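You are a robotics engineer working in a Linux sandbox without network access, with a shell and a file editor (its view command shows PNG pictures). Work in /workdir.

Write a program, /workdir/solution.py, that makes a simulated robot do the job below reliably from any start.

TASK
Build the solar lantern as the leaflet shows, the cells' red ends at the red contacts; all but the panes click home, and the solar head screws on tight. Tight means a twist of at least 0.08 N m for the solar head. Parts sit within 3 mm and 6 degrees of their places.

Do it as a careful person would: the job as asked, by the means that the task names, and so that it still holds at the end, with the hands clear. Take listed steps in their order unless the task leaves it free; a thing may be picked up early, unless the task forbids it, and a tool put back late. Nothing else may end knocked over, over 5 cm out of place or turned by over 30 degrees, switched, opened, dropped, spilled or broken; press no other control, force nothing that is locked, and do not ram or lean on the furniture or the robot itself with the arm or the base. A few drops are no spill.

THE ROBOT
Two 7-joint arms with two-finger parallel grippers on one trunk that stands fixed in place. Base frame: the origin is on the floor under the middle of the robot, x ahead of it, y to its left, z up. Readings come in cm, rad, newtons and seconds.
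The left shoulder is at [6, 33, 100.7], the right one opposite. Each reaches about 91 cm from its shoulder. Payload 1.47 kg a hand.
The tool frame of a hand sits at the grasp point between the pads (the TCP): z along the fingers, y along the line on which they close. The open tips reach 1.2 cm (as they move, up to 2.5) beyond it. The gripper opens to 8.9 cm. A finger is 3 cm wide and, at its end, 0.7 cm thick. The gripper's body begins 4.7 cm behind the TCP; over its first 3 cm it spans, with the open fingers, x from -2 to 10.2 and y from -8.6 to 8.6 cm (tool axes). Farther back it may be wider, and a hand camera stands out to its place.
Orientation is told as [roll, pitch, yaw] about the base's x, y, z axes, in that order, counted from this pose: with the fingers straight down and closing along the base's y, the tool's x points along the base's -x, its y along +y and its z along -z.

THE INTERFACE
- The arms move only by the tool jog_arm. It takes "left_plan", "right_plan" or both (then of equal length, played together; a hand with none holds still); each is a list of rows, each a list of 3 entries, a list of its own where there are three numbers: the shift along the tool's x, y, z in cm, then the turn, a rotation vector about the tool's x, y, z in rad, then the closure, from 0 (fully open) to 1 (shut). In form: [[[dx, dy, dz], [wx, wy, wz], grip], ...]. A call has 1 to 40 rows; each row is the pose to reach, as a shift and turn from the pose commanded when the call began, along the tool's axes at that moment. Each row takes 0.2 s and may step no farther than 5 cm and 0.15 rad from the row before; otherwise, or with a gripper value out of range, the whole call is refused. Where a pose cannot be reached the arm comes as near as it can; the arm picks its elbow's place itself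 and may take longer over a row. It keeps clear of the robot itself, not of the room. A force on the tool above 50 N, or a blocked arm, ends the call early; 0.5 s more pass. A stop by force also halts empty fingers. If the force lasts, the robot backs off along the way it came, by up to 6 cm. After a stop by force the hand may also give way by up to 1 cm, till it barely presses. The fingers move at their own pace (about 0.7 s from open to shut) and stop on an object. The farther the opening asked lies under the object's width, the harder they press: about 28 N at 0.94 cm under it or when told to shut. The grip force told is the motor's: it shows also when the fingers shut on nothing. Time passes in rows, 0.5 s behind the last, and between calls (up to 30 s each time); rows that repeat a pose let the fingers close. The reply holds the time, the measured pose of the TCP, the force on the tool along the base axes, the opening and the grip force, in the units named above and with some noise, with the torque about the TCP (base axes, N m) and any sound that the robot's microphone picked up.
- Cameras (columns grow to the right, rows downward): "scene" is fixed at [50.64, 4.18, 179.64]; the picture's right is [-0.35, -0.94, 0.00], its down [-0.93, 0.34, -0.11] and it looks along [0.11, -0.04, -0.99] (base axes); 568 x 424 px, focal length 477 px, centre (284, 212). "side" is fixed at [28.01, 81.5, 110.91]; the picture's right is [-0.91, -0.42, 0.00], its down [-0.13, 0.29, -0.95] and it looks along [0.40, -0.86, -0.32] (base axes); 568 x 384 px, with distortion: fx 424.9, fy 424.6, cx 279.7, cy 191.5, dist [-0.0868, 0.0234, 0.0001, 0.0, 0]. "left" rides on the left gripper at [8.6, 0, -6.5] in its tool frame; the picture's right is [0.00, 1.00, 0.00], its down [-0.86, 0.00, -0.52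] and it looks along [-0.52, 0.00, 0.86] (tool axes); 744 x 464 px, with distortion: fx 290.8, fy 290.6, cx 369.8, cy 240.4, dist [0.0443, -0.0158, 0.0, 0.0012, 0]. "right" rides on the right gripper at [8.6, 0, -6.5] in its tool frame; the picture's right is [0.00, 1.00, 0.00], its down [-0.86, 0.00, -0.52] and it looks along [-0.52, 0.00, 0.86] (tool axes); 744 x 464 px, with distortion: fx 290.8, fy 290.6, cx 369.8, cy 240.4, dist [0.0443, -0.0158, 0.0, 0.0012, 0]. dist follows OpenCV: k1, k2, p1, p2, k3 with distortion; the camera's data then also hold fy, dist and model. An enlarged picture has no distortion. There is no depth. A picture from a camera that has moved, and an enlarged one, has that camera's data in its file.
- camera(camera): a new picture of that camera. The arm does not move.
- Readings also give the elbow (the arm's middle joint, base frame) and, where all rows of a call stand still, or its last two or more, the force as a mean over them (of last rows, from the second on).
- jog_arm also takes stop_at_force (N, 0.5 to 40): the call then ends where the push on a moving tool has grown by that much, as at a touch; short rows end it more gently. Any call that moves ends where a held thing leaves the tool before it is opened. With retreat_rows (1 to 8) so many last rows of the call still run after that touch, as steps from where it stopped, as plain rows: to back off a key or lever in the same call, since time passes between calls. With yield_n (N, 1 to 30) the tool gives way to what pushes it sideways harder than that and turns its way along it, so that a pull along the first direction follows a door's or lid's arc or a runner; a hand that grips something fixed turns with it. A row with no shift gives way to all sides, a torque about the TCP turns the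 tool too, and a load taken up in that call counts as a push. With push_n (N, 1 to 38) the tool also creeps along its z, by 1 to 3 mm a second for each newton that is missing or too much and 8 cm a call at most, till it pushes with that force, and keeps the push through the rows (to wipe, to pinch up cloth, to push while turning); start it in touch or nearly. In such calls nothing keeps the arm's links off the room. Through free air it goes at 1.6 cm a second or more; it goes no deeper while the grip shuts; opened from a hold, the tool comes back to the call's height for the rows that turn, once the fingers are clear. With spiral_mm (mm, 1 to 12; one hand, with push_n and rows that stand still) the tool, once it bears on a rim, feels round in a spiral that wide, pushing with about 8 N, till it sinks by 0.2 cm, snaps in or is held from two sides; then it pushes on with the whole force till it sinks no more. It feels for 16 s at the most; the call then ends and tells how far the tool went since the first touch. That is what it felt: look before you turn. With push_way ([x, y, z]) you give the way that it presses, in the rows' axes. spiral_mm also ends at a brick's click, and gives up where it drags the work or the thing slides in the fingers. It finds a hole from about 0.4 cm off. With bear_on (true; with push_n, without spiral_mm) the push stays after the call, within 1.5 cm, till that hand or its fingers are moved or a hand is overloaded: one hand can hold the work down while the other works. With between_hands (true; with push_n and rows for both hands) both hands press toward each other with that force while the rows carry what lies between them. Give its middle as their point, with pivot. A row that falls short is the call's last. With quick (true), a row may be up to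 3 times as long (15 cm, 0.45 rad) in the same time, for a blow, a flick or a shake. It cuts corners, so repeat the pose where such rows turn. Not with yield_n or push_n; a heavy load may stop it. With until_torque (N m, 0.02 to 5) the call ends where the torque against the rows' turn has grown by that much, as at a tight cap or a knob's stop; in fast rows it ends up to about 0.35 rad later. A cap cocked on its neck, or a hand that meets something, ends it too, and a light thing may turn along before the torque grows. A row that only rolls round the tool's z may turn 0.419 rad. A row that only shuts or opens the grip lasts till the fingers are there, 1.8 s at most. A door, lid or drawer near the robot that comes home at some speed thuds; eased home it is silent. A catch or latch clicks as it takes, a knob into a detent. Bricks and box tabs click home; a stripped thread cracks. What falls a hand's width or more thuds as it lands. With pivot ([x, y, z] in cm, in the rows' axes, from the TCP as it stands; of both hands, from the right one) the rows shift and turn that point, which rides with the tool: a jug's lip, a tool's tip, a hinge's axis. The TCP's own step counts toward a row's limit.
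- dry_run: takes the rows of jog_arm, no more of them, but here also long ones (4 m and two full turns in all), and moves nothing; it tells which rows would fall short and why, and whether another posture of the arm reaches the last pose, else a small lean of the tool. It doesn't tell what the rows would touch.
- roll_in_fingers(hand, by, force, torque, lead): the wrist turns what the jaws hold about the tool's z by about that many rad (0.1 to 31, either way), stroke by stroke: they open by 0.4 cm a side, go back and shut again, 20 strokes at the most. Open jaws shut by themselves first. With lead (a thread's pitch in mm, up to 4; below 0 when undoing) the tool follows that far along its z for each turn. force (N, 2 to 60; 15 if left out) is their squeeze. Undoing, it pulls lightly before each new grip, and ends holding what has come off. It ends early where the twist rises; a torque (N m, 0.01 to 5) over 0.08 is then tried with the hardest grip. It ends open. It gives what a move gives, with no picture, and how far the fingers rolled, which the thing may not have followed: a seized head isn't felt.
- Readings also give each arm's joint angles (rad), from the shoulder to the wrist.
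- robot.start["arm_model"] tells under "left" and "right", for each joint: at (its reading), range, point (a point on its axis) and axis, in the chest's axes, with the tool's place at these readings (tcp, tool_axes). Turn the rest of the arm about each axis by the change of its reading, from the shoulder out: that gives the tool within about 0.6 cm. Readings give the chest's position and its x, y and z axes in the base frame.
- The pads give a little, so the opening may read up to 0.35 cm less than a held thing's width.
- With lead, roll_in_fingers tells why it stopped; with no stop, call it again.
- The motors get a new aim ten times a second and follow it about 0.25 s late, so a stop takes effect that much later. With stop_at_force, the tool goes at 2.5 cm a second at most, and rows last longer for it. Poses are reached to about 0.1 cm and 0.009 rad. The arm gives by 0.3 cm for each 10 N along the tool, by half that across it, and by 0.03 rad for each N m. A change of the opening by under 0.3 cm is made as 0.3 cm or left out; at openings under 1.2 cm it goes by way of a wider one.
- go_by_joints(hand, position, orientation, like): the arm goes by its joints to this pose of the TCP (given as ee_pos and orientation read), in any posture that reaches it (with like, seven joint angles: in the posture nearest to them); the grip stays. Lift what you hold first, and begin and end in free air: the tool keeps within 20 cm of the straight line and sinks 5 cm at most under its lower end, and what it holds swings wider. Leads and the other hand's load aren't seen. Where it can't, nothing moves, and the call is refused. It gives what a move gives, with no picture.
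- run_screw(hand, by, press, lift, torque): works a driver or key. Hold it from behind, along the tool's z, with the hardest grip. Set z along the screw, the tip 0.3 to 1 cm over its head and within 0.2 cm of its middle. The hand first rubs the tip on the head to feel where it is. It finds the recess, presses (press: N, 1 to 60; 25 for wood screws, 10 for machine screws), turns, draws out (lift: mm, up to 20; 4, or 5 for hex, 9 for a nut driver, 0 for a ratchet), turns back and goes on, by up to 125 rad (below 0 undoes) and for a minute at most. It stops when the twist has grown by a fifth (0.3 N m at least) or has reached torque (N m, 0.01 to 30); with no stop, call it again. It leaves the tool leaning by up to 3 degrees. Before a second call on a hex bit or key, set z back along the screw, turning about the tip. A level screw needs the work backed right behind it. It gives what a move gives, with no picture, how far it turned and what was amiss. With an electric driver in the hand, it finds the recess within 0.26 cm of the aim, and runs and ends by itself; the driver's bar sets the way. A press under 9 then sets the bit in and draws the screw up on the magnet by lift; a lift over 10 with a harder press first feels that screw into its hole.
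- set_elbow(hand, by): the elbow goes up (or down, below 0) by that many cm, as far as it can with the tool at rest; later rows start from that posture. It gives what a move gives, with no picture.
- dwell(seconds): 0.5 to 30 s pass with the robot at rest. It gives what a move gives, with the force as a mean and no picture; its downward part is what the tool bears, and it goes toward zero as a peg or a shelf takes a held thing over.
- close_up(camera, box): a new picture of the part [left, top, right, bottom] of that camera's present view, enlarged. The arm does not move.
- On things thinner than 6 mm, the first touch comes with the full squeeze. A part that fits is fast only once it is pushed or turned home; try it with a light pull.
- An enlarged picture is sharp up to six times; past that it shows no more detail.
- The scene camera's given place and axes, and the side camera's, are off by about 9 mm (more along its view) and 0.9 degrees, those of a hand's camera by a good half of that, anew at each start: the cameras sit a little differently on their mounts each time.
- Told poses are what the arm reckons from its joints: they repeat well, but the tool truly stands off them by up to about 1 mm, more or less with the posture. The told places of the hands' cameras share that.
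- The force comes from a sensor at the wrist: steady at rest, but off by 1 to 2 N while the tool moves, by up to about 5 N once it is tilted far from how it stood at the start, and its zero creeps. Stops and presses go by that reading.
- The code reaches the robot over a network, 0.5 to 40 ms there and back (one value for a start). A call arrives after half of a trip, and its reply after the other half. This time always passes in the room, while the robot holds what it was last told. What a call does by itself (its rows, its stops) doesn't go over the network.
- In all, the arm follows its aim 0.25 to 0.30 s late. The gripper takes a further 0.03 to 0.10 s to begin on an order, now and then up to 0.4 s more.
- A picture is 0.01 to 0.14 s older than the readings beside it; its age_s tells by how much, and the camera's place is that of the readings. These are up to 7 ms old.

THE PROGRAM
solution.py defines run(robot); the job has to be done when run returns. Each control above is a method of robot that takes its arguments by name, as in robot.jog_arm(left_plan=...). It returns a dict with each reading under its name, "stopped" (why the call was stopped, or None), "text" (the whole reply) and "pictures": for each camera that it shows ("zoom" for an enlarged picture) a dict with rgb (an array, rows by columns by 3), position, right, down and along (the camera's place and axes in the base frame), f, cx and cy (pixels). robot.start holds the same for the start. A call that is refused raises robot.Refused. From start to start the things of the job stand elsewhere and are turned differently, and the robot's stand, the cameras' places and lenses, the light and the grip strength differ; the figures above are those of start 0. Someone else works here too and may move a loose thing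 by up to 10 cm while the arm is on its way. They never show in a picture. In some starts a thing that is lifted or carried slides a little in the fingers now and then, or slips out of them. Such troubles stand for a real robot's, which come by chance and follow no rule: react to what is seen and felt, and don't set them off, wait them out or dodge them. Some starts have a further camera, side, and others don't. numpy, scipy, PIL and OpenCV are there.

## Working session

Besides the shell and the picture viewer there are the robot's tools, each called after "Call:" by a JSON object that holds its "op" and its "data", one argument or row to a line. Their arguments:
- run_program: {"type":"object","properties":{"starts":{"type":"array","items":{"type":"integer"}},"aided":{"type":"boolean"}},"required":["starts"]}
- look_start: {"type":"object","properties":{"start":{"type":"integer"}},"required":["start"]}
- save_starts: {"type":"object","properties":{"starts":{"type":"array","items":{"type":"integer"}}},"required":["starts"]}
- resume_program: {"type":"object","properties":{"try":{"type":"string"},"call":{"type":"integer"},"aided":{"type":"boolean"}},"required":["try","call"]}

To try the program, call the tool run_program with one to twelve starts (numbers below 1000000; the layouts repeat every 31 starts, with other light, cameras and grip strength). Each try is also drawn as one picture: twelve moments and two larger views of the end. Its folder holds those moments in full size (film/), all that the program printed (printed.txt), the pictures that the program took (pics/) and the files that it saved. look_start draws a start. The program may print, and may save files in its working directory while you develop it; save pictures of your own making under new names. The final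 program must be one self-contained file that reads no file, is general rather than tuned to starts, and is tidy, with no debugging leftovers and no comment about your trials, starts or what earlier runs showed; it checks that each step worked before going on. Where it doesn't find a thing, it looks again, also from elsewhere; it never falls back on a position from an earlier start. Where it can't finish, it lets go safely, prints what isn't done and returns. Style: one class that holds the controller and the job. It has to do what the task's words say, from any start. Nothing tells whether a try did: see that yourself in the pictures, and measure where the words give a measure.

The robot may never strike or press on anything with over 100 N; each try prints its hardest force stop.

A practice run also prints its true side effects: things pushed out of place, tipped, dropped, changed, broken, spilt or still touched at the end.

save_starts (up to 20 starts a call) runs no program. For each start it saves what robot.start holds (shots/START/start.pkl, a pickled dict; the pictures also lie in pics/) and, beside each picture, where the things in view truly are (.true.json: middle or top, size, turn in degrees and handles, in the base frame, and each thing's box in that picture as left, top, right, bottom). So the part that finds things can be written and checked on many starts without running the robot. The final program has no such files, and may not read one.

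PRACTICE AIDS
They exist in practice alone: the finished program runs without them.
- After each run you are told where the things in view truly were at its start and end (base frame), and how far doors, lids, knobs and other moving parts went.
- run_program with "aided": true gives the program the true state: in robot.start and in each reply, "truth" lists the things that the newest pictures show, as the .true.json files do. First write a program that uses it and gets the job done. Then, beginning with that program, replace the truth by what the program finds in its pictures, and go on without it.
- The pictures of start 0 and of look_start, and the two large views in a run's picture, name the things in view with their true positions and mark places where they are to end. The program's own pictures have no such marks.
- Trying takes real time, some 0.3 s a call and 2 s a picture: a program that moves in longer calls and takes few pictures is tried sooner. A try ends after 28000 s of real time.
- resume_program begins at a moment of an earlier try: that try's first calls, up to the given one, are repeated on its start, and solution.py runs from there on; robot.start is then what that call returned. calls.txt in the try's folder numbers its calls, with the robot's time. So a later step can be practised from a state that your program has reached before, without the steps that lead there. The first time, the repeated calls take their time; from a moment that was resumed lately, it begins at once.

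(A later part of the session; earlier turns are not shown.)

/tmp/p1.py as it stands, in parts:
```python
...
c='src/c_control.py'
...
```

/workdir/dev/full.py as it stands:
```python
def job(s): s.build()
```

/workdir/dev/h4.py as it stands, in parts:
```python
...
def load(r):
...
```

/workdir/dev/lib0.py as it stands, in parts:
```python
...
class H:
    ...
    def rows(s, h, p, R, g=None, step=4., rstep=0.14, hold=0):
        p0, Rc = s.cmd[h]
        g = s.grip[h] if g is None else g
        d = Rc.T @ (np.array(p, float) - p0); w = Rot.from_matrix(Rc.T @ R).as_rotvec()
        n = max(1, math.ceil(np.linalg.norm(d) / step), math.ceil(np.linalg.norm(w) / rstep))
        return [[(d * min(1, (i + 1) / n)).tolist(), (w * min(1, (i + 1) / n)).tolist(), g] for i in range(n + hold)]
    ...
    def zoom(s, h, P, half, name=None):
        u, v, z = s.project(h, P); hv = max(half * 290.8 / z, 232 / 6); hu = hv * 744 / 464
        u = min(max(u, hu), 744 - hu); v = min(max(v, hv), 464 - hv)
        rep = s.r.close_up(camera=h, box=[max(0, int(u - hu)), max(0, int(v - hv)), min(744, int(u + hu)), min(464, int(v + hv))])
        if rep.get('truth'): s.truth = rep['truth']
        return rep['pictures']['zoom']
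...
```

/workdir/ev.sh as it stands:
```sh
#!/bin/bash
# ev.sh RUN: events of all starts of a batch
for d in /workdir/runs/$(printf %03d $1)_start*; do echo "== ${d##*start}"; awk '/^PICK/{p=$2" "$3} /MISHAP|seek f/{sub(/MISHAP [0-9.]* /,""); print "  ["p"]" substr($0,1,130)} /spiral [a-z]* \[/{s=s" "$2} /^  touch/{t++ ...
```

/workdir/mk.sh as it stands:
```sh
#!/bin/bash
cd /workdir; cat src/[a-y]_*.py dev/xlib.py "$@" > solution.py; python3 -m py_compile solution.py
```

View /workdir/runs/068_start264/film.png

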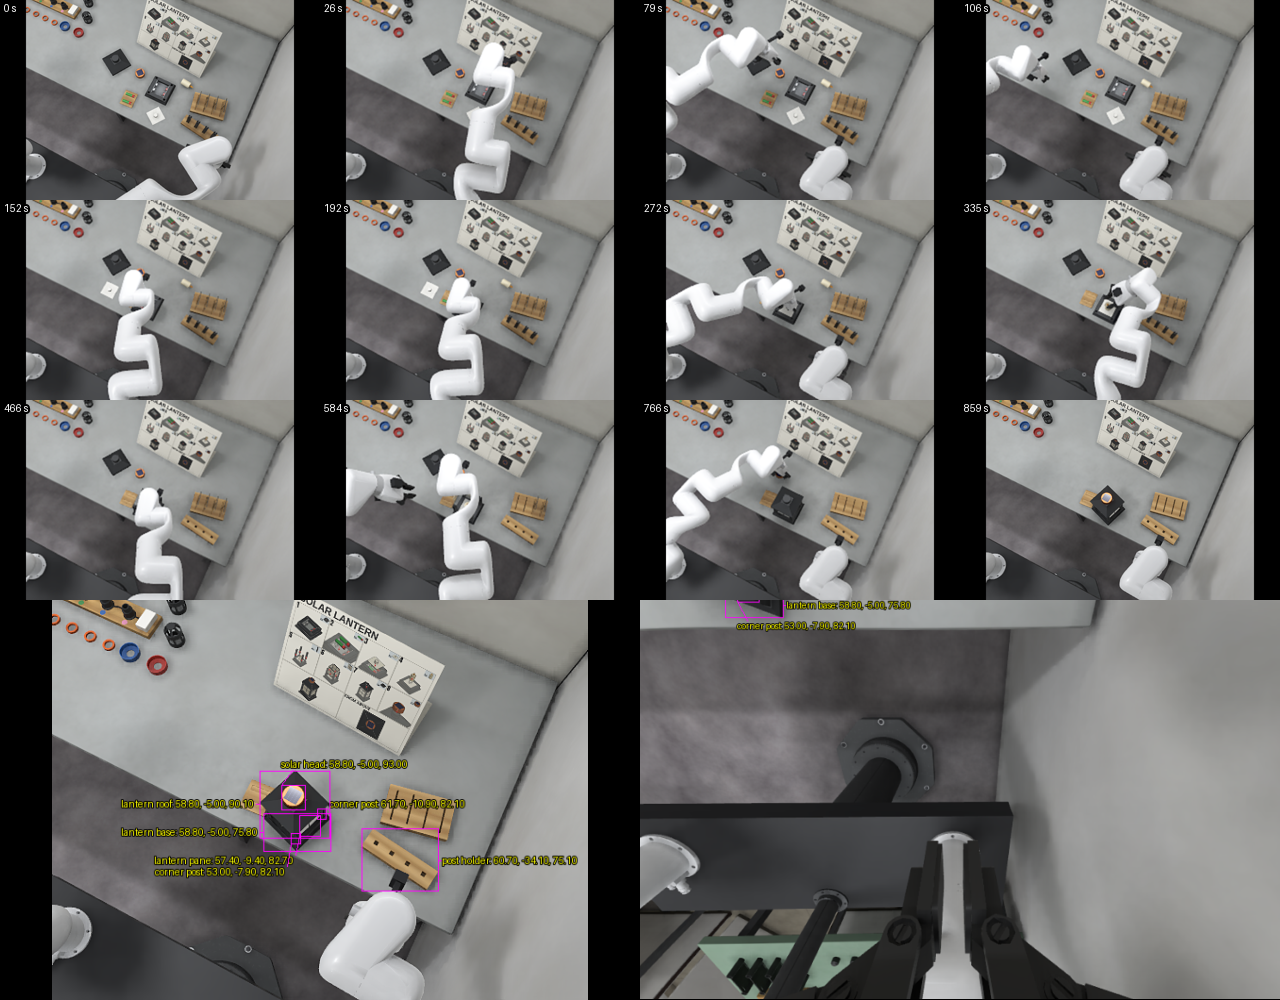

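```bash
cd /workdir && cat > dev/seeks.py <<'E'
import glob,json,sys,re,os
for d in sorted(glob.glob(f'runs/{sys.argv[1]}_start*')):
    calls=[l.split() for l in open(d+'/calls.txt')]
    ups=[c for c in calls if c[3]=='close_up']
    js=sorted(glob.glob(d+'/pics/*zoom.json'))
    f=[json.load(open(j))['f'] for j in js]
    wide=min(f[:4])*1.01
    assert len(ups)==len(js),(len(ups),len(js))
    print(d[5:],'wide:',[(int(u[0]),round(float(u[1])),os.path.basename(j)[:3]) for u,j,x in zip(ups,js,f) if x<wide and int(u[0])>16],
          'rolls',sum(c[3]=='roll_in_fingers' for c in calls),'elbow',sum(c[3]=='set_elbow' for c in calls))
E
python3 dev/seeks.py 068; echo; python3 dev/seeks.py 066 | cut -c1-250; ./ev.sh 066 | cut -c1-200
```

```text
068_start257 wide: [(30, 66, '038'), (33, 73, '042'), (169, 314, '200'), (171, 316, '202'), (173, 318, '204'), (175, 320, '207'), (318, 593, '361'), (320, 598, '363'), (322, 601, '365')] rolls 1 elbow 0
068_start258 wide: [(30, 65, '038'), (33, 73, '042'), (348, 676, '392'), (350, 678, '394'), (365, 708, '410'), (367, 713, '412'), (369, 716, '414')] rolls 1 elbow 0
068_start259 wide: [(30, 62, '038'), (33, 70, '042')] rolls 1 elbow 0
068_start260 wide: [(31, 66, '039'), (34, 74, '043'), (39, 95, '051'), (44, 111, '058'), (99, 227, '123'), (101, 230, '125'), (103, 232, '127'), (135, 294, '163'), (137, 295, '165'), (140, 299, '168')] rolls 1 elbow 0
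068_start261 wide: [(30, 63, '038'), (33, 72, '042'), (149, 286, '179'), (151, 288, '181'), (153, 290, '183'), (155, 292, '185')] rolls 1 elbow 0
068_start262 wide: [(30, 63, '038'), (33, 72, '042'), (129, 244, '156'), (131, 249, '159'), (133, 252, '161'), (373, 732, '420'), (375, 735, '422')] rolls 1 elbow 0
068_start263 wide: [(30, 65, '038'), (33, 76, '042'), (148, 288, '177'), (150, 289, '179')] rolls 1 elbow 0
068_start264 wide: [(30, 61, '038'), (33, 69, '042'), (35, 79, '045'), (177, 326, '210'), (179, 327, '212'), (275, 489, '315'), (277, 494, '318'), (279, 497, '320')] rolls 1 elbow 0
068_start265 wide: [(30, 62, '038'), (33, 71, '042')] rolls 1 elbow 0
068_start266 wide: [(30, 64, '038'), (33, 74, '042'), (170, 336, '201'), (172, 338, '203')] rolls 1 elbow 0
068_start267 wide: [(29, 65, '037'), (163, 303, '194'), (165, 305, '196')] rolls 1 elbow 0
068_start268 wide: [(30, 64, '038'), (33, 73, '042'), (168, 328, '199'), (170, 330, '201'), (361, 714, '406')] rolls 1 elbow 0

066_start245 wide: [(29, 66, '037')] rolls 1 elbow 0
066_start246 wide: [(30, 66, '038'), (33, 75, '042'), (73, 156, '091'), (75, 161, '093'), (77, 164, '096'), (188, 359, '221'), (190, 361, '223'), (192, 362, '225')] rolls 1 elbow 0
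066_start247 wide: [(30, 65, '038'), (33, 73, '042'), (112, 210, '136'), (114, 215, '138'), (116, 218, '140'), (133, 244, '159'), (135, 249, '162'), (137, 252, '164'), (177, 323, '208'), (179, 328, '210'), (181, 332, '212')] rolls 0 elbow 0
066_start248 wide: [(29, 64, '037'), (32, 72, '041'), (34, 82, '044'), (36, 84, '046'), (41, 99, '053'), (43, 100, '055')] rolls 1 elbow 0
066_start249 wide: [(34, 74, '043'), (37, 83, '047'), (39, 94, '050'), (54, 128, '069'), (56, 133, '071'), (58, 136, '074'), (187, 357, '220'), (189, 359, '222')] rolls 1 elbow 0
066_start250 wide: [(30, 64, '038'), (33, 75, '042'), (149, 292, '178'), (151, 294, '180')] rolls 1 elbow 0
066_start251 wide: [(30, 66, '038'), (33, 75, '042'), (152, 290, '181'), (154, 292, '183'), (156, 294, '186'), (279, 508, '319'), (281, 513, '321'), (283, 516, '323')] rolls 1 elbow 0
066_start252 wide: [(34, 71, '043'), (37, 81, '047'), (158, 300, '188'), (161, 304, '191')] rolls 1 elbow 0
066_start253 wide: [(30, 65, '038'), (33, 74, '042')] rolls 1 elbow 0
066_start254 wide: [(30, 64, '038'), (33, 72, '042'), (35, 82, '045'), (82, 163, '103'), (84, 168, '105'), (86, 171, '108'), (158, 288, '188'), (160, 290, '190'), (355, 672, '401'), (357, 676, '403'), (359, 681, '405'), (361, 685, '407')] rolls 1 elb
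066_start255 wide: [(30, 66, '038'), (33, 75, '042'), (35, 87, '045'), (155, 294, '184'), (157, 296, '186'), (160, 300, '190'), (162, 302, '192'), (164, 304, '194'), (166, 305, '196')] rolls 1 elbow 0
066_start256 wide: [(31, 74, '039'), (34, 83, '043'), (36, 94, '046')] rolls 1 elbow 0
== 12
  []  seek found [ 51.56 -26.44  76.58] [-0.18  0.98  0.05]  ('lantern pane', array([ 51.6, -26.4,  76.8]))
  [pane right]  the pane lies so that it cannot be taken to its place
  touches 2 spirals 
```

```bash
cd /workdir && cat > dev/around.py <<'E'
import glob,sys,os,cv2,numpy as np
run=sys.argv[1]; rows=[]
for a in sys.argv[2:]:
    st,n=a.split(':'); d=f'runs/{run}_start{st}'
    calls=[l.split() for l in open(d+'/calls.txt')]
    ups=[c for c in calls if c[3]=='close_up']; ps=sorted(glob.glob(d+'/pics/*zoom.png'))
    k=[int(u[0]) for u in ups].index(int(n)); row=[]
    for i in (k-3,k-2,k-1,k,k+2,k+3):
        im=cv2.resize(cv2.imread(ps[i]),(330,206),interpolation=cv2.INTER_AREA)
        cv2.putText(im,f'{st} c{ups[i][0]} {ups[i][1]}s',(4,16),0,0.5,(0,255,255),1); row.append(im)
    rows.append(np.hstack(row))
    print(st,' '.join(f"{c[0]}{c[3][0]}({float(c[1])-float(p[1]):.1f})" for p,c in zip(calls[int(n)-16:int(n)],calls[int(n)-15:int(n)+1])))
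cv2.imwrite('view/m.png',np.vstack(rows))
E
python3 dev/around.py 068 257:318 258:365 260:99 262:129 264:275
```

```text
257 304j(3.1) 305g(3.8) 306j(1.3) 307g(2.2) 308j(3.7) 309c(0.0) 310j(1.3) 311j(2.2) 312j(1.1) 313j(1.4) 314j(1.4) 315c(0.0) 316g(2.8) 317j(1.8) 318c(0.0) 319g(5.0)
258 351j(4.3) 352j(1.7) 353j(1.7) 354j(2.0) 355j(1.9) 356c(0.0) 357j(2.7) 358j(1.5) 359g(1.3) 360j(7.7) 361c(0.0) 362j(1.2) 363g(2.7) 364j(1.3) 365c(0.1) 366g(4.9)
260 85j(1.8) 86j(2.0) 87j(1.4) 88c(0.0) 89j(4.9) 90j(1.0) 91g(2.1) 92j(2.9) 93g(2.8) 94j(15.6) 95c(0.0) 96j(1.6) 97g(1.8) 98j(1.4) 99c(0.0) 100g(3.2)
262 115c(0.0) 116j(3.4) 117j(1.2) 118g(1.8) 119j(1.7) 120c(0.0) 121j(1.2) 122j(2.1) 123j(1.4) 124j(1.4) 125j(1.4) 126c(0.0) 127g(2.9) 128j(1.8) 129c(0.0) 130g(5.0)
264 261c(0.1) 262j(2.6) 263j(1.4) 264g(2.5) 265j(2.8) 266c(0.0) 267j(2.0) 268j(2.1) 269j(1.2) 270j(1.3) 271j(1.2) 272c(0.0) 273g(3.0) 274j(1.7) 275c(0.1) 276g(5.0)
```

View /workdir/view/m.png

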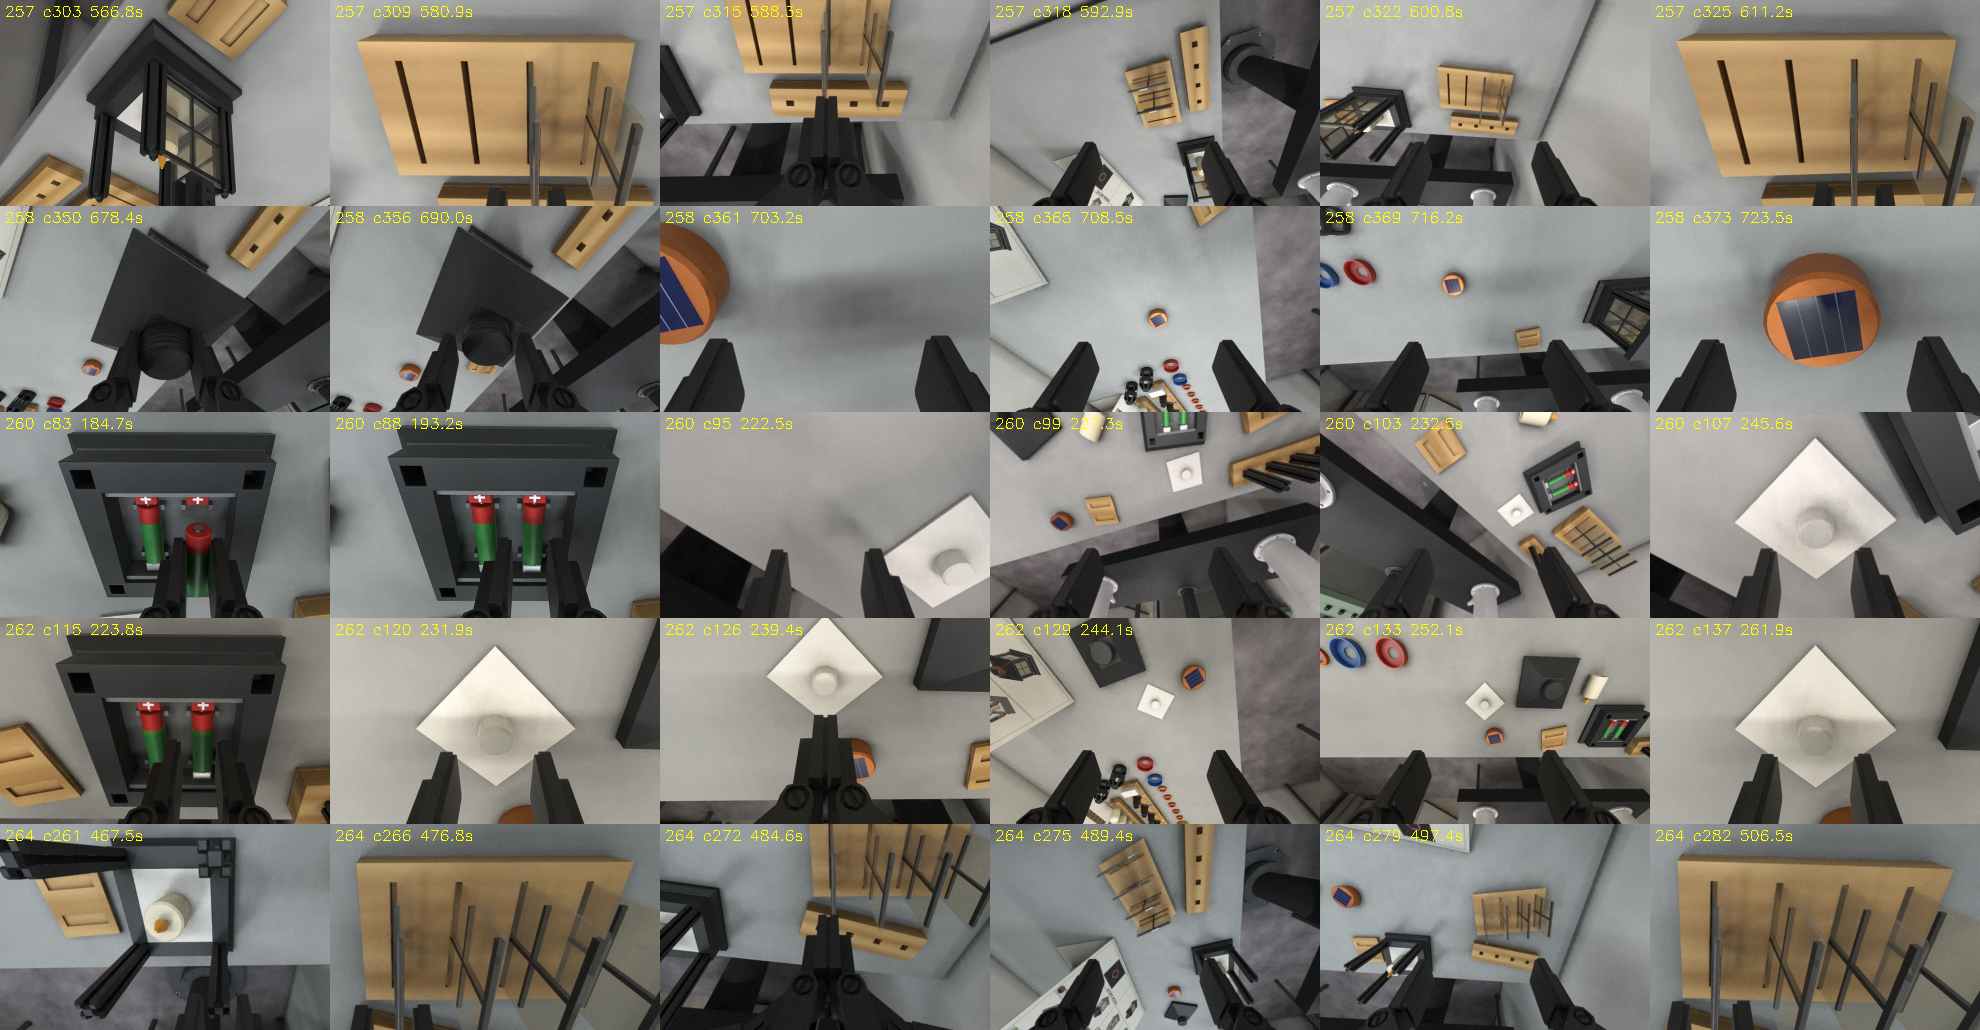

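```bash
cd /workdir && ./mk.sh dev/full.py && cat ev.sh
```

```text
#!/bin/bash
# ev.sh RUN: events of all starts of a batch
for d in /workdir/runs/$(printf %03d $1)_start*; do echo "== ${d##*start}"; awk '/^PICK/{p=$2" "$3} /MISHAP|seek f/{sub(/MISHAP [0-9.]* /,""); print "  ["p"]" substr($0,1,130)} /spiral [a-z]* \[/{s=s" "$2} /^  touch/{t++} END{print "  touches",t,"spirals",s}' $d/log.txt | uniq | head -${N:-12}; done
```

Call:
{"op": "run_program", "data": {
  "starts": [269,270,271,272,273,274,275,276,277,278,279,280]
}}

```text
start 269: the program ran to its end; ended at 790 s after 398 calls; force stops 0; side effects: none; picture: runs/069_start269/film.png
truly, at the start (base frame, cm): lantern base middle [73.8, 0.3, 75.8], turned -99.0 degrees; lantern pane middle [66.8, -22.6, 79.6], turned 9.0 degrees; lantern pane middle [67.5, -27.0, 79.6], turned 9.0 degrees; lantern pane middle [68.2, -31.3, 79.6], turned 9.0 degrees; lantern pane middle [68.9, -35.6, 79.6], turned 9.0 degrees; rechargeable cell middle [57.1, 14.0, 75.2], turned -100.0 degrees; rechargeable cell middle [61.2, 13.2, 75.2], turned -100.0 degrees; battery cover middle [57.3, -10.8, 74.9], turned -169.0 degrees; electric candle middle [81.6, -14.0, 75.7], turned -96.0 degrees; corner post middle [56.2, -20.4, 80.6], turned -93.0 degrees; corner post middle [55.9, -25.2, 80.6], turned -93.0 degrees; corner post middle [55.7, -30.0, 80.6], turned -93.0 degrees; corner post middle [55.4, -34.8, 80.6], turned -93.0 degrees; lantern roof middle [74.5, 20.0, 77.0], turned -153.0 degrees; solar head middle [57.7, 27.6, 75.1], turned -7.0 degrees; cell rest middle [59.2, 13.6, 74.4], turned -100.0 degrees
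truly, at the end (base frame, cm): lantern base middle [58.9, -4.9, 75.8], turned 168.0 degrees; lantern pane middle [63.3, -5.9, 82.7], turned 79.0 degrees; lantern pane middle [57.9, -9.4, 82.7], turned -11.0 degrees; lantern pane middle [59.7, -0.4, 82.7], turned -11.0 degrees; lantern pane middle [54.3, -4.1, 82.7], turned 79.0 degrees; rechargeable cell middle [59.2, -3.4, 76.3], turned 168.0 degrees; rechargeable cell middle [58.5, -6.5, 76.3], turned 168.0 degrees; battery cover middle [58.9, -4.9, 78.2], turned 169.0 degrees; electric candle middle [58.9, -4.9, 81.1], turned -180.0 degrees; corner post middle [64.3, -1.3, 82.1], turned 169.0 degrees; corner post middle [62.4, -10.4, 82.1], turned -101.0 degrees; corner post middle [53.4, -8.5, 82.1], turned -101.0 degrees; corner post middle [55.3, 0.5, 82.1], turned -101.0 degrees; lantern roof middle [58.9, -4.9, 90.1], turned 169.0 degrees; solar head middle [58.9, -4.9, 93.0], turned 128.0 degrees; post holder middle [55.8, -27.6, 75.1], turned -93.0 degrees
The lantern is built.

start 270: the program ran to its end; ended at 730 s after 364 calls; force stops 0; side effects: none; picture: runs/069_start270/film.png
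truly, at the start (base frame, cm): lantern base middle [58.3, 1.8, 75.8], turned -170.0 degrees; lantern pane middle [53.6, -11.3, 79.6], turned 17.0 degrees; lantern pane middle [54.9, -15.5, 79.6], turned 17.0 degrees; lantern pane middle [56.2, -19.7, 79.6], turned 17.0 degrees; lantern pane middle [57.5, -23.9, 79.6], turned 17.0 degrees; rechargeable cell middle [36.0, 14.4, 75.2], turned -103.0 degrees; rechargeable cell middle [40.1, 13.4, 75.2], turned -103.0 degrees; battery cover middle [42.7, 0.5, 74.9], turned -62.0 degrees; electric candle middle [40.9, -11.1, 75.7], turned 27.0 degrees; corner post middle [38.8, -20.4, 80.6], turned -94.0 degrees; corner post middle [38.5, -25.1, 80.6], turned -94.0 degrees; corner post middle [38.2, -29.9, 80.6], turned -94.0 degrees; corner post middle [37.9, -34.7, 80.6], turned -94.0 degrees; lantern roof middle [64.0, 26.8, 77.0], turned -151.0 degrees; solar head middle [45.7, 23.3, 75.1], turned -95.0 degrees; cell rest middle [38.0, 13.9, 74.4], turned -103.0 degrees
truly, at the end (base frame, cm): lantern base middle [54.8, 4.1, 75.8], turned 161.0 degrees; lantern pane middle [59.1, 2.6, 82.7], turned 71.0 degrees; lantern pane middle [56.3, 8.5, 82.7], turned -19.0 degrees; lantern pane middle [53.3, -0.2, 82.7], turned -19.0 degrees; lantern pane middle [50.4, 5.6, 82.7], turned 71.0 degrees; rechargeable cell middle [54.3, 2.6, 76.3], turned 161.0 degrees; rechargeable cell middle [55.3, 5.6, 76.3], turned 161.0 degrees; battery cover middle [54.8, 4.1, 78.2], turned -19.0 degrees; electric candle middle [54.8, 4.1, 81.1], turned -85.0 degrees; corner post middle [57.6, -1.7, 82.1], turned -109.0 degrees; corner post middle [60.7, 6.9, 82.1], turned 161.0 degrees; corner post middle [48.9, 1.3, 82.1], turned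 -109.0 degrees; corner post middle [52.0, 10.0, 82.1], turned -109.0 degrees; lantern roof middle [54.8, 4.1, 90.1], turned 161.0 degrees; solar head middle [54.8, 4.1, 93.0], turned 51.0 degrees; post holder middle [38.3, -27.5, 75.1], turned -93.0 degrees
The lantern is built.

start 271: the program ran to its end; ended at 820 s after 429 calls; force stops 0; side effects: none; picture: runs/069_start271/film.png
truly, at the start (base frame, cm): lantern base middle [69.0, 0.4, 75.8], turned 106.0 degrees; lantern pane middle [70.1, -28.3, 79.6], turned 5.0 degrees; lantern pane middle [70.5, -32.6, 79.6], turned 5.0 degrees; lantern pane middle [70.9, -37.0, 79.6], turned 5.0 degrees; lantern pane middle [71.3, -41.4, 79.6], turned 5.0 degrees; rechargeable cell middle [51.1, 13.6, 75.2], turned -122.0 degrees; rechargeable cell middle [54.7, 11.4, 75.2], turned -122.0 degrees; battery cover middle [53.8, -7.3, 74.9], turned -168.0 degrees; electric candle middle [76.5, -16.2, 75.7], turned -143.0 degrees; corner post middle [57.9, -21.1, 80.6], turned -93.0 degrees; corner post middle [57.7, -25.9, 80.6], turned -93.0 degrees; corner post middle [57.4, -30.7, 80.6], turned -93.0 degrees; corner post middle [57.2, -35.5, 80.6], turned -93.0 degrees; lantern roof middle [84.4, 17.7, 77.0], turned 5.0 degrees; solar head middle [68.5, 28.1, 75.1], turned 31.0 degrees; cell rest middle [52.9, 12.5, 74.4], turned -122.0 degrees
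truly, at the end (base frame, cm): lantern base middle [58.4, -2.5, 75.8], turned 156.0 degrees; lantern pane middle [62.6, -4.4, 82.7], turned 66.0 degrees; lantern pane middle [60.2, 1.7, 82.7], turned -24.0 degrees; lantern pane middle [56.6, -6.7, 82.7], turned -24.0 degrees; lantern pane middle [54.2, -0.7, 82.7], turned 66.0 degrees; rechargeable cell middle [59.0, -1.1, 76.3], turned 156.0 degrees; rechargeable cell middle [57.7, -4.0, 76.3], turned 156.0 degrees; battery cover middle [58.4, -2.5, 78.2], turned 156.0 degrees; electric candle middle [58.4, -2.5, 81.1], turned -147.0 degrees; corner post middle [64.5, -0.2, 82.1], turned 156.0 degrees; corner post middle [60.7, -8.6, 82.1], turned -114.0 degrees; corner post middle [52.3, -4.8, 82.1], turned -114.0 degrees; corner post middle [56.1, 3.6, 82.1], turned -114.0 degrees; lantern roof middle [58.4, -2.5, 90.1], turned -114.0 degrees; solar head middle [58.4, -2.5, 93.0], turned 146.0 degrees; post holder middle [57.5, -28.3, 75.1], turned -93.0 degrees
The lantern is built.

start 272: the program ran to its end; ended at 739 s after 367 calls; force stops 0; side effects: none; picture: runs/069_start272/film.png
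truly, at the start (base frame, cm): lantern base middle [65.1, 2.7, 75.8], turned -94.0 degrees; lantern pane middle [59.3, -21.2, 79.6], turned 29.0 degrees; lantern pane middle [61.5, -25.1, 79.6], turned 29.0 degrees; lantern pane middle [63.6, -28.9, 79.6], turned 29.0 degrees; lantern pane middle [65.7, -32.7, 79.6], turned 29.0 degrees; rechargeable cell middle [47.2, 15.2, 75.2], turned -103.0 degrees; rechargeable cell middle [51.3, 14.3, 75.2], turned -103.0 degrees; battery cover middle [44.9, 0.4, 74.9], turned 150.0 degrees; electric candle middle [53.8, -4.7, 75.7], turned 84.0 degrees; corner post middle [48.8, -19.7, 80.6], turned -91.0 degrees; corner post middle [48.7, -24.5, 80.6], turned -91.0 degrees; corner post middle [48.6, -29.3, 80.6], turned -91.0 degrees; corner post middle [48.5, -34.1, 80.6], turned -91.0 degrees; lantern roof middle [62.7, 29.1, 77.0], turned -151.0 degrees; solar head middle [48.1, 25.7, 75.1], turned 172.0 degrees; post holder middle [48.7, -26.9, 75.1], turned -91.0 degrees
truly, at the end (base frame, cm): lantern base middle [58.4, -3.3, 75.8], turned -108.0 degrees; lantern pane middle [62.8, -4.7, 82.7], turned 72.0 degrees; lantern pane middle [59.8, 1.1, 82.7], turned -18.0 degrees; lantern pane middle [57.1, -7.6, 82.7], turned -18.0 degrees; lantern pane middle [54.0, -1.9, 82.7], turned 72.0 degrees; rechargeable cell middle [60.0, -3.8, 76.3], turned -108.0 degrees; rechargeable cell middle [56.9, -2.8, 76.3], turned -108.0 degrees; battery cover middle [58.4, -3.3, 78.2], turned 162.0 degrees; electric candle middle [58.4, -3.3, 81.1], turned -119.0 degrees; corner post middle [64.2, -0.4, 82.1], turned 162.0 degrees; corner post middle [61.4, -9.1, 82.1], turned -108.0 degrees; corner post middle [55.5, 2.5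, 82.1], turned -108.0 degrees; corner post middle [52.6, -6.2, 82.1], turned -109.0 degrees; lantern roof middle [58.4, -3.3, 90.1], turned 162.0 degrees; solar head middle [58.4, -3.3, 93.0], turned -64.0 degrees; post holder middle [48.7, -26.9, 75.1], turned -91.0 degrees
The lantern is built.

start 273: the program ran to its end; ended at 727 s after 366 calls; force stops 0; side effects: none; picture: runs/069_start273/film.png
truly, at the start (base frame, cm): lantern base middle [65.9, -2.7, 75.8], turned 155.0 degrees; lantern pane middle [72.5, -16.7, 79.6], turned -15.0 degrees; lantern pane middle [71.4, -20.9, 79.6], turned -15.0 degrees; lantern pane middle [70.2, -25.2, 79.6], turned -15.0 degrees; lantern pane middle [69.1, -29.4, 79.6], turned -15.0 degrees; rechargeable cell middle [59.7, 13.8, 75.2], turned -58.0 degrees; rechargeable cell middle [63.2, 16.0, 75.2], turned -58.0 degrees; battery cover middle [63.2, 30.4, 74.9], turned 159.0 degrees; electric candle middle [80.0, 8.5, 75.7], turned 122.0 degrees; corner post middle [54.5, -22.8, 80.6], turned -81.0 degrees; corner post middle [55.2, -27.6, 80.6], turned -81.0 degrees; corner post middle [55.9, -32.3, 80.6], turned -81.0 degrees; corner post middle [56.7, -37.0, 80.6], turned -81.0 degrees; lantern roof middle [79.7, 23.5, 77.0], turned 94.0 degrees; solar head middle [71.7, 11.5, 75.1], turned -180.0 degrees; cell rest middle [61.4, 14.9, 74.4], turned -58.0 degrees
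truly, at the end (base frame, cm): lantern base middle [59.2, -4.6, 75.8], turned 162.0 degrees; lantern pane middle [63.6, -6.0, 82.7], turned 73.0 degrees; lantern pane middle [60.5, -0.1, 82.7], turned -17.0 degrees; lantern pane middle [57.7, -9.0, 82.7], turned -18.0 degrees; lantern pane middle [54.7, -3.2, 82.7], turned 73.0 degrees; rechargeable cell middle [58.7, -6.1, 76.3], turned 162.0 degrees; rechargeable cell middle [59.6, -3.0, 76.3], turned 162.0 degrees; battery cover middle [59.2, -4.6, 78.2], turned 72.0 degrees; electric candle middle [59.2, -4.6, 81.1], turned -126.0 degrees; corner post middle [65.0, -1.6, 82.1], turned -108.0 degrees; corner post middle [62.1, -10.3, 82.1], turned -108.0 degrees; corner post middle [56.2, 1.2, 82.1], turned -108.0 degrees; corner post middle [53.4, -7.5, 82.1], turned -108.0 degrees; lantern roof middle [59.2, -4.6, 90.1], turned 72.0 degrees; solar head middle [59.2, -4.6, 93.0], turned -34.0 degrees; post holder middle [55.6, -29.9, 75.1], turned -81.0 degrees
The lantern is built.

start 274: the program ran to its end; ended at 777 s after 392 calls; force stops 0; side effects: none; picture: runs/069_start274/film.png
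truly, at the start (base frame, cm): lantern base middle [64.1, -4.1, 75.8], turned -96.0 degrees; lantern pane middle [60.0, -26.3, 79.6], turned 2.0 degrees; lantern pane middle [60.2, -30.7, 79.6], turned 2.0 degrees; lantern pane middle [60.3, -35.1, 79.6], turned 2.0 degrees; lantern pane middle [60.5, -39.5, 79.6], turned 2.0 degrees; rechargeable cell middle [47.1, 10.1, 75.2], turned -72.0 degrees; rechargeable cell middle [51.1, 11.4, 75.2], turned -72.0 degrees; battery cover middle [48.6, -9.6, 74.9], turned 107.0 degrees; electric candle middle [68.3, -19.9, 75.7], turned 0.0 degrees; corner post middle [48.1, -29.0, 80.6], turned -96.0 degrees; corner post middle [47.6, -33.8, 80.6], turned -96.0 degrees; corner post middle [47.2, -38.6, 80.6], turned -96.0 degrees; corner post middle [46.7, -43.4, 80.6], turned -96.0 degrees; lantern roof middle [69.1, 14.4, 77.0], turned -87.0 degrees; solar head middle [52.2, 25.4, 75.1], turned 44.0 degrees; post holder middle [47.4, -36.2, 75.1], turned -96.0 degrees
truly, at the end (base frame, cm): lantern base middle [59.0, -1.7, 75.8], turned 155.0 degrees; lantern pane middle [63.3, -3.6, 82.7], turned 66.0 degrees; lantern pane middle [57.1, -5.9, 82.7], turned -25.0 degrees; lantern pane middle [60.9, 2.5, 82.7], turned -25.0 degrees; lantern pane middle [54.9, 0.2, 82.7], turned 66.0 degrees; rechargeable cell middle [59.7, -0.2, 76.3], turned 155.0 degrees; rechargeable cell middle [58.4, -3.1, 76.3], turned 155.0 degrees; battery cover middle [59.0, -1.7, 78.2], turned 65.0 degrees; electric candle middle [59.0, -1.7, 81.1], turned 125.0 degrees; corner post middle [61.3, -7.8, 82.1], turned -115.0 degrees; corner post middle [65.1, 0.6, 82.1], turned -115.0 degrees; corner post middle [52.9, -3.9, 82.1], turned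 -115.0 degrees; corner post middle [56.8, 4.4, 82.1], turned -115.0 degrees; lantern roof middle [59.0, -1.7, 90.1], turned -115.0 degrees; solar head middle [59.0, -1.7, 93.0], turned 158.0 degrees; post holder middle [47.4, -36.2, 75.1], turned -96.0 degrees
The lantern is built.

start 275: the program ran to its end; ended at 719 s after 369 calls; force stops 0; side effects: none; picture: runs/069_start275/film.png
truly, at the start (base frame, cm): lantern base middle [63.5, 2.1, 75.8], turned -68.0 degrees; lantern pane middle [67.4, -21.0, 79.6], turned -16.0 degrees; lantern pane middle [66.2, -25.2, 79.6], turned -16.0 degrees; lantern pane middle [65.0, -29.4, 79.6], turned -16.0 degrees; lantern pane middle [63.7, -33.6, 79.6], turned -16.0 degrees; rechargeable cell middle [47.6, 19.8, 75.2], turned -100.0 degrees; rechargeable cell middle [51.7, 19.1, 75.2], turned -100.0 degrees; battery cover middle [46.1, 7.7, 74.9], turned -147.0 degrees; electric candle middle [66.4, -12.7, 75.7], turned 180.0 degrees; corner post middle [51.6, -23.3, 80.6], turned -107.0 degrees; corner post middle [50.2, -27.9, 80.6], turned -107.0 degrees; corner post middle [48.8, -32.5, 80.6], turned -107.0 degrees; corner post middle [47.4, -37.1, 80.6], turned -107.0 degrees; lantern roof middle [63.9, 22.2, 77.0], turned -87.0 degrees; solar head middle [49.8, 36.4, 75.1], turned 173.0 degrees; post holder middle [49.5, -30.2, 75.1], turned -107.0 degrees
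truly, at the end (base frame, cm): lantern base middle [57.0, -2.1, 75.8], turned -13.0 degrees; lantern pane middle [61.5, -3.1, 82.7], turned 77.0 degrees; lantern pane middle [56.0, -6.6, 82.7], turned -12.0 degrees; lantern pane middle [57.9, 2.4, 82.7], turned -12.0 degrees; lantern pane middle [52.4, -1.2, 82.7], turned 77.0 degrees; rechargeable cell middle [57.3, -0.5, 76.3], turned -13.0 degrees; rechargeable cell middle [56.6, -3.7, 76.3], turned -13.0 degrees; battery cover middle [57.0, -2.1, 78.2], turned 167.0 degrees; electric candle middle [57.0, -2.1, 81.1], turned -125.0 degrees; corner post middle [62.5, 1.4, 82.1], turned 167.0 degrees; corner post middle [60.5, -7.6, 82.1], turned 167.0 degrees; corner post middle [51.5, -5.6, 82.1], turned 168.0 degrees; corner post middle [53.5, 3.4, 82.1], turned -102.0 degrees; lantern roof middle [57.0, -2.1, 90.1], turned -102.0 degrees; solar head middle [57.0, -2.1, 93.0], turned -60.0 degrees; post holder middle [49.5, -30.2, 75.1], turned -107.0 degrees
The lantern is built.

start 276: the program ran to its end; ended at 740 s after 377 calls; force stops 0; side effects: none; picture: runs/069_start276/film.png
truly, at the start (base frame, cm): lantern base middle [69.3, -7.5, 75.8], turned -171.0 degrees; lantern pane middle [58.2, -21.9, 79.6], turned 22.0 degrees; lantern pane middle [59.9, -25.9, 79.6], turned 22.0 degrees; lantern pane middle [61.6, -30.0, 79.6], turned 22.0 degrees; lantern pane middle [63.2, -34.1, 79.6], turned 22.0 degrees; rechargeable cell middle [50.6, 14.0, 75.2], turned -58.0 degrees; rechargeable cell middle [54.1, 16.2, 75.2], turned -58.0 degrees; battery cover middle [55.0, -1.2, 74.9], turned 12.0 degrees; electric candle middle [44.4, -2.9, 75.7], turned -101.0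 degrees; corner post middle [45.3, -23.3, 80.6], turned -94.0 degrees; corner post middle [45.0, -28.1, 80.6], turned -94.0 degrees; corner post middle [44.7, -32.8, 80.6], turned -94.0 degrees; corner post middle [44.4, -37.6, 80.6], turned -94.0 degrees; lantern roof middle [69.2, 29.6, 77.0], turned 56.0 degrees; solar head middle [68.4, 12.1, 75.1], turned 5.0 degrees; cell rest middle [52.4, 15.1, 74.4], turned -58.0 degrees
truly, at the end (base frame, cm): lantern base middle [58.2, -5.7, 75.8], turned 131.0 degrees; lantern pane middle [61.4, -9.2, 82.7], turned 42.0 degrees; lantern pane middle [61.7, -2.6, 82.7], turned -48.0 degrees; lantern pane middle [54.8, -8.8, 82.7], turned -49.0 degrees; lantern pane middle [55.2, -2.4, 82.7], turned 42.0 degrees; rechargeable cell middle [57.0, -6.8, 76.3], turned 131.0 degrees; rechargeable cell middle [59.4, -4.7, 76.3], turned 131.0 degrees; battery cover middle [58.2, -5.7, 78.2], turned -48.0 degrees; electric candle middle [58.2, -5.7, 81.1], turned -138.0 degrees; corner post middle [64.7, -6.1, 82.1], turned 132.0 degrees; corner post middle [57.8, -12.2, 82.1], turned -138.0 degrees; corner post middle [58.6, 0.8, 82.1], turned -139.0 degrees; corner post middle [51.7, -5.3, 82.1], turned -138.0 degrees; lantern roof middle [58.2, -5.7, 90.1], turned -49.0 degrees; solar head middle [58.2, -5.7, 93.0], turned 102.0 degrees; post holder middle [44.8, -30.5, 75.1], turned -94.0 degrees
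The lantern is built.

start 277: the program ran to its end; ended at 789 s after 395 calls; force stops 0; side effects: none; picture: runs/069_start277/film.png
truly, at the start (base frame, cm): lantern base middle [79.4, 3.8, 75.8], turned -61.0 degrees; lantern pane middle [73.1, -24.0, 79.6], turned 6.0 degrees; lantern pane middle [73.6, -28.4, 79.6], turned 6.0 degrees; lantern pane middle [74.0, -32.7, 79.6], turned 6.0 degrees; lantern pane middle [74.5, -37.1, 79.6], turned 6.0 degrees; rechargeable cell middle [60.3, 13.2, 75.2], turned -99.0 degrees; rechargeable cell middle [64.4, 12.6, 75.2], turned -99.0 degrees; battery cover middle [62.6, -1.4, 74.9], turned -111.0 degrees; electric candle middle [79.6, -14.8, 75.7], turned -61.0 degrees; corner post middle [62.5, -19.0, 80.6], turned -96.0 degrees; corner post middle [62.1, -23.8, 80.6], turned -96.0 degrees; corner post middle [61.6, -28.6, 80.6], turned -96.0 degrees; corner post middle [61.1, -33.4, 80.6], turned -96.0 degrees; lantern roof middle [73.5, 28.9, 77.0], turned -70.0 degrees; solar head middle [59.0, 33.3, 75.1], turned -176.0 degrees; post holder middle [61.8, -26.2, 75.1], turned -96.0 degrees
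truly, at the end (base frame, cm): lantern base middle [63.0, 0.1, 75.8], turned -17.0 degrees; lantern pane middle [67.4, -1.3, 82.7], turned 73.0 degrees; lantern pane middle [64.3, 4.6, 82.7], turned -17.0 degrees; lantern pane middle [61.6, -4.3, 82.7], turned -17.0 degrees; lantern pane middle [58.6, 1.5, 82.7], turned 73.0 degrees; rechargeable cell middle [63.4, 1.7, 76.3], turned -17.0 degrees; rechargeable cell middle [62.5, -1.4, 76.3], turned -17.0 degrees; battery cover middle [63.0, 0.1, 78.2], turned -107.0 degrees; electric candle middle [63.0, 0.1, 81.1], turned -164.0 degrees; corner post middle [68.7, 3.2, 82.1], turned 163.0 degrees; corner post middle [66.0, -5.6, 82.1], turned 163.0 degrees; corner post middle [59.9, 5.9, 82.1], turned -108.0 degrees; corner post middle [57.2, -2.9, 82.1], turned -107.0 degrees; lantern roof middle [63.0, 0.1, 90.1], turned -107.0 degrees; solar head middle [63.0, 0.1, 93.0], turned -36.0 degrees
The lantern is built.

start 278: the program ran to its end; ended at 802 s after 412 calls; force stops 0; side effects: none; picture: runs/069_start278/film.png
truly, at the start (base frame, cm): lantern base middle [68.5, -0.9, 75.8], turned -86.0 degrees; lantern pane middle [60.2, -18.7, 79.6], turned -13.0 degrees; lantern pane middle [59.1, -22.9, 79.6], turned -13.0 degrees; lantern pane middle [58.1, -27.2, 79.6], turned -13.0 degrees; lantern pane middle [57.1, -31.5, 79.6], turned -13.0 degrees; rechargeable cell middle [47.0, 9.8, 75.2], turned -105.0 degrees; rechargeable cell middle [51.1, 8.7, 75.2], turned -105.0 degrees; battery cover middle [52.5, -3.5, 74.9], turned 0.0 degrees; electric candle middle [50.4, -40.0, 75.7], turned 5.0 degrees; corner post middle [44.8, -16.0, 80.6], turned -90.0 degrees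; corner post middle [44.8, -20.8, 80.6], turned -90.0 degrees; corner post middle [44.8, -25.6, 80.6], turned -90.0 degrees; corner post middle [44.9, -30.4, 80.6], turned -90.0 degrees; lantern roof middle [65.9, 17.7, 77.0], turned 54.0 degrees; solar head middle [51.2, 33.7, 75.1], turned -11.0 degrees; post holder middle [44.8, -23.2, 75.1], turned -90.0 degrees
truly, at the end (base frame, cm): lantern base middle [58.4, -2.6, 75.8], turned -108.0 degrees; lantern pane middle [62.8, -4.0, 82.7], turned 73.0 degrees; lantern pane middle [59.8, 1.8, 82.7], turned -17.0 degrees; lantern pane middle [57.1, -7.0, 82.7], turned -17.0 degrees; lantern pane middle [54.0, -1.3, 82.7], turned 72.0 degrees; rechargeable cell middle [60.0, -3.1, 76.3], turned -108.0 degrees; rechargeable cell middle [56.9, -2.1, 76.3], turned -108.0 degrees; battery cover middle [58.4, -2.6, 78.2], turned -18.0 degrees; electric candle middle [58.4, -2.6, 81.1], turned -107.0 degrees; corner post middle [64.2, 0.4, 82.1], turned 162.0 degrees; corner post middle [61.4, -8.4, 82.1], turned 162.0 degrees; corner post middle [55.5, 3.2, 82.1], turned -108.0 degrees; corner post middle [52.7, -5.6, 82.1], turned -108.0 degrees; lantern roof middle [58.4, -2.6, 90.1], turned -18.0 degrees; solar head middle [58.4, -2.6, 93.0], turned 10.0 degrees; post holder middle [44.8, -23.2, 75.1], turned -90.0 degrees
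The lantern is built.

start 279: the program ran to its end; ended at 850 s after 436 calls; force stops 0; side effects: none; picture: runs/069_start279/film.png
truly, at the start (base frame, cm): lantern base middle [79.0, -4.8, 75.8], turned 166.0 degrees; lantern pane middle [69.2, -22.8, 79.6], turned -2.0 degrees; lantern pane middle [69.0, -27.2, 79.6], turned -2.0 degrees; lantern pane middle [68.9, -31.6, 79.6], turned -2.0 degrees; lantern pane middle [68.7, -36.0, 79.6], turned -2.0 degrees; rechargeable cell middle [68.7, 20.9, 75.2], turned -86.0 degrees; rechargeable cell middle [72.9, 21.2, 75.2], turned -86.0 degrees; battery cover middle [64.4, 8.8, 74.9], turned -57.0 degrees; electric candle middle [80.0, -19.0, 75.7], turned 23.0 degrees; corner post middle [55.4, -11.8, 80.6], turned -88.0 degrees; corner post middle [55.6, -16.6, 80.6], turned -88.0 degrees; corner post middle [55.7, -21.4, 80.6], turned -88.0 degrees; corner post middle [55.9, -26.2, 80.6], turned -88.0 degrees; lantern roof middle [75.7, 34.8, 77.0], turned -89.0 degrees; solar head middle [58.3, 39.3, 75.1], turned 155.0 degrees; post holder middle [55.7, -19.0, 75.1], turned -88.0 degrees
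truly, at the end (base frame, cm): lantern base middle [59.2, -1.1, 75.8], turned -93.0 degrees; lantern pane middle [63.8, -1.3, 82.7], turned 87.0 degrees; lantern pane middle [59.5, 3.5, 82.7], turned -3.0 degrees; lantern pane middle [58.9, -5.7, 82.7], turned -3.0 degrees; lantern pane middle [54.6, -0.9, 82.7], turned 86.0 degrees; rechargeable cell middle [57.6, -1.0, 76.3], turned -94.0 degrees; rechargeable cell middle [60.8, -1.2, 76.3], turned -93.0 degrees; battery cover middle [59.2, -1.1, 78.2], turned -93.0 degrees; electric candle middle [59.2, -1.1, 81.1], turned 160.0 degrees; corner post middle [63.5, -5.9, 82.1], turned 176.0 degrees; corner post middle [64.0, 3.2, 82.1], turned 176.0 degrees; corner post middle [54.8, 3.8, 82.1], turned -94.0 degrees; corner post middle [54.3, -5.4, 82.1], turned -94.0 degrees; lantern roof middle [59.2, -1.1, 90.1], turned -93.0 degrees; solar head middle [59.2, -1.1, 93.0], turned -43.0 degrees; post holder middle [55.6, -19.0, 75.1], turned -88.0 degrees
The lantern is built.

start 280: the program ran to its end; ended at 928 s after 454 calls; force stops 0; side effects: none; picture: runs/069_start280/film.png
truly, at the start (base frame, cm): lantern base middle [68.5, 2.8, 75.8], turned -153.0 degrees; lantern pane middle [63.6, -23.9, 79.6], turned -7.0 degrees; lantern pane middle [63.0, -28.2, 79.6], turned -7.0 degrees; lantern pane middle [62.5, -32.6, 79.6], turned -7.0 degrees; lantern pane middle [62.0, -37.0, 79.6], turned -7.0 degrees; rechargeable cell middle [56.2, 21.7, 75.2], turned -113.0 degrees; rechargeable cell middle [60.0, 20.0, 75.2], turned -113.0 degrees; battery cover middle [53.7, 5.0, 74.9], turned 92.0 degrees; electric candle middle [70.2, -15.8, 75.7], turned -18.0 degrees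; corner post middle [50.5, -12.7, 80.6], turned -94.0 degrees; corner post middle [50.2, -17.5, 80.6], turned -94.0 degrees; corner post middle [49.9, -22.3, 80.6], turned -94.0 degrees; corner post middle [49.6, -27.1, 80.6], turned -94.0 degrees; lantern roof middle [73.0, 23.0, 77.0], turned 71.0 degrees; solar head middle [59.0, 37.3, 75.1], turned 74.0 degrees; post holder middle [50.0, -19.9, 75.1], turned -94.0 degrees
truly, at the end (base frame, cm): lantern base middle [56.2, 0.1, 75.8], turned 159.0 degrees; lantern pane middle [60.5, -1.5, 82.7], turned 69.0 degrees; lantern pane middle [54.5, -4.1, 82.7], turned -21.0 degrees; lantern pane middle [51.9, 1.7, 82.7], turned 70.0 degrees; lantern pane middle [57.8, 4.5, 82.7], turned -21.0 degrees; rechargeable cell middle [55.6, -1.4, 76.3], turned 159.0 degrees; rechargeable cell middle [56.7, 1.6, 76.3], turned 159.0 degrees; battery cover middle [56.2, 0.1, 78.2], turned 69.0 degrees; electric candle middle [56.2, 0.1, 81.1], turned -9.0 degrees; corner post middle [58.8, -5.8, 82.1], turned 159.0 degrees; corner post middle [62.1, 2.8, 82.1], turned 159.0 degrees; corner post middle [50.2, -2.5, 82.1], turned 159.0 degrees; corner post middle [53.5, 6.0, 82.1], turned -111.0 degrees; lantern roof middle [56.2, 0.1, 90.1], turned -21.0 degrees; solar head middle [56.2, 0.1, 93.0], turned -167.0 degrees; post holder middle [50.0, -19.9, 75.1], turned -94.0 degrees
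The lantern is built.
```

```bash
cd /workdir && ./ev.sh 69 2>&1 | cut -c1-170
```

```text
== 269
  touches 15 spirals 
== 270
  touches 14 spirals 
== 271
  [base left]  the base is not where it was
  [base left]  seek found [65.06  3.55 75.79] [-0. -0.  1.]  None
  touches 14 spirals 
== 272
  touches 15 spirals  post
== 273
  [base right]  the base is not where it was
  [base right]  seek found [61.14  0.58 75.78] [0. 0. 1.]  None
  touches 14 spirals 
== 274
  touches 14 spirals  cell
== 275
  touches 15 spirals 
== 276
  touches 14 spirals 
== 277
  touches 14 spirals 
== 278
  [roof left]  the roof is not where it was
  [roof left]  seek found [68.09 25.69 76.99] [0. 0. 1.]  None
  [solar head]  stopped in row 10 (left hand): the held thing left the tool; the commanded pose is now the measured one
  [solar head]  seek found [50.52 25.54 75.08] [-0.  0.  1.]  None
  touches 14 spirals 
== 279
  [roof left]  the roof is not where it was
  [roof left]  seek found [83.64 36.59 76.98] [0. 0. 1.]  None
  touches 14 spirals 
== 280
  [battery cover]  the battery cover is not where it was
  [battery cover]  seek found [54.19 12.46 75.17] [ 0. -0.  1.]  None
  [pane right]  stopped in row 13 (right hand): the held thing left the tool; the commanded pose is now the measured one
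  [pane right]  seek found [ 63.38 -11.77  74.33] [ 0.3  -0.95  0.  ]  None
  [pane right]  the pane lies so that it cannot be taken to its place
  [pane right]  seek found [70.77 -9.37 74.35] [ 0.31 -0.95  0.  ]  None
  touches 18 spirals 
```

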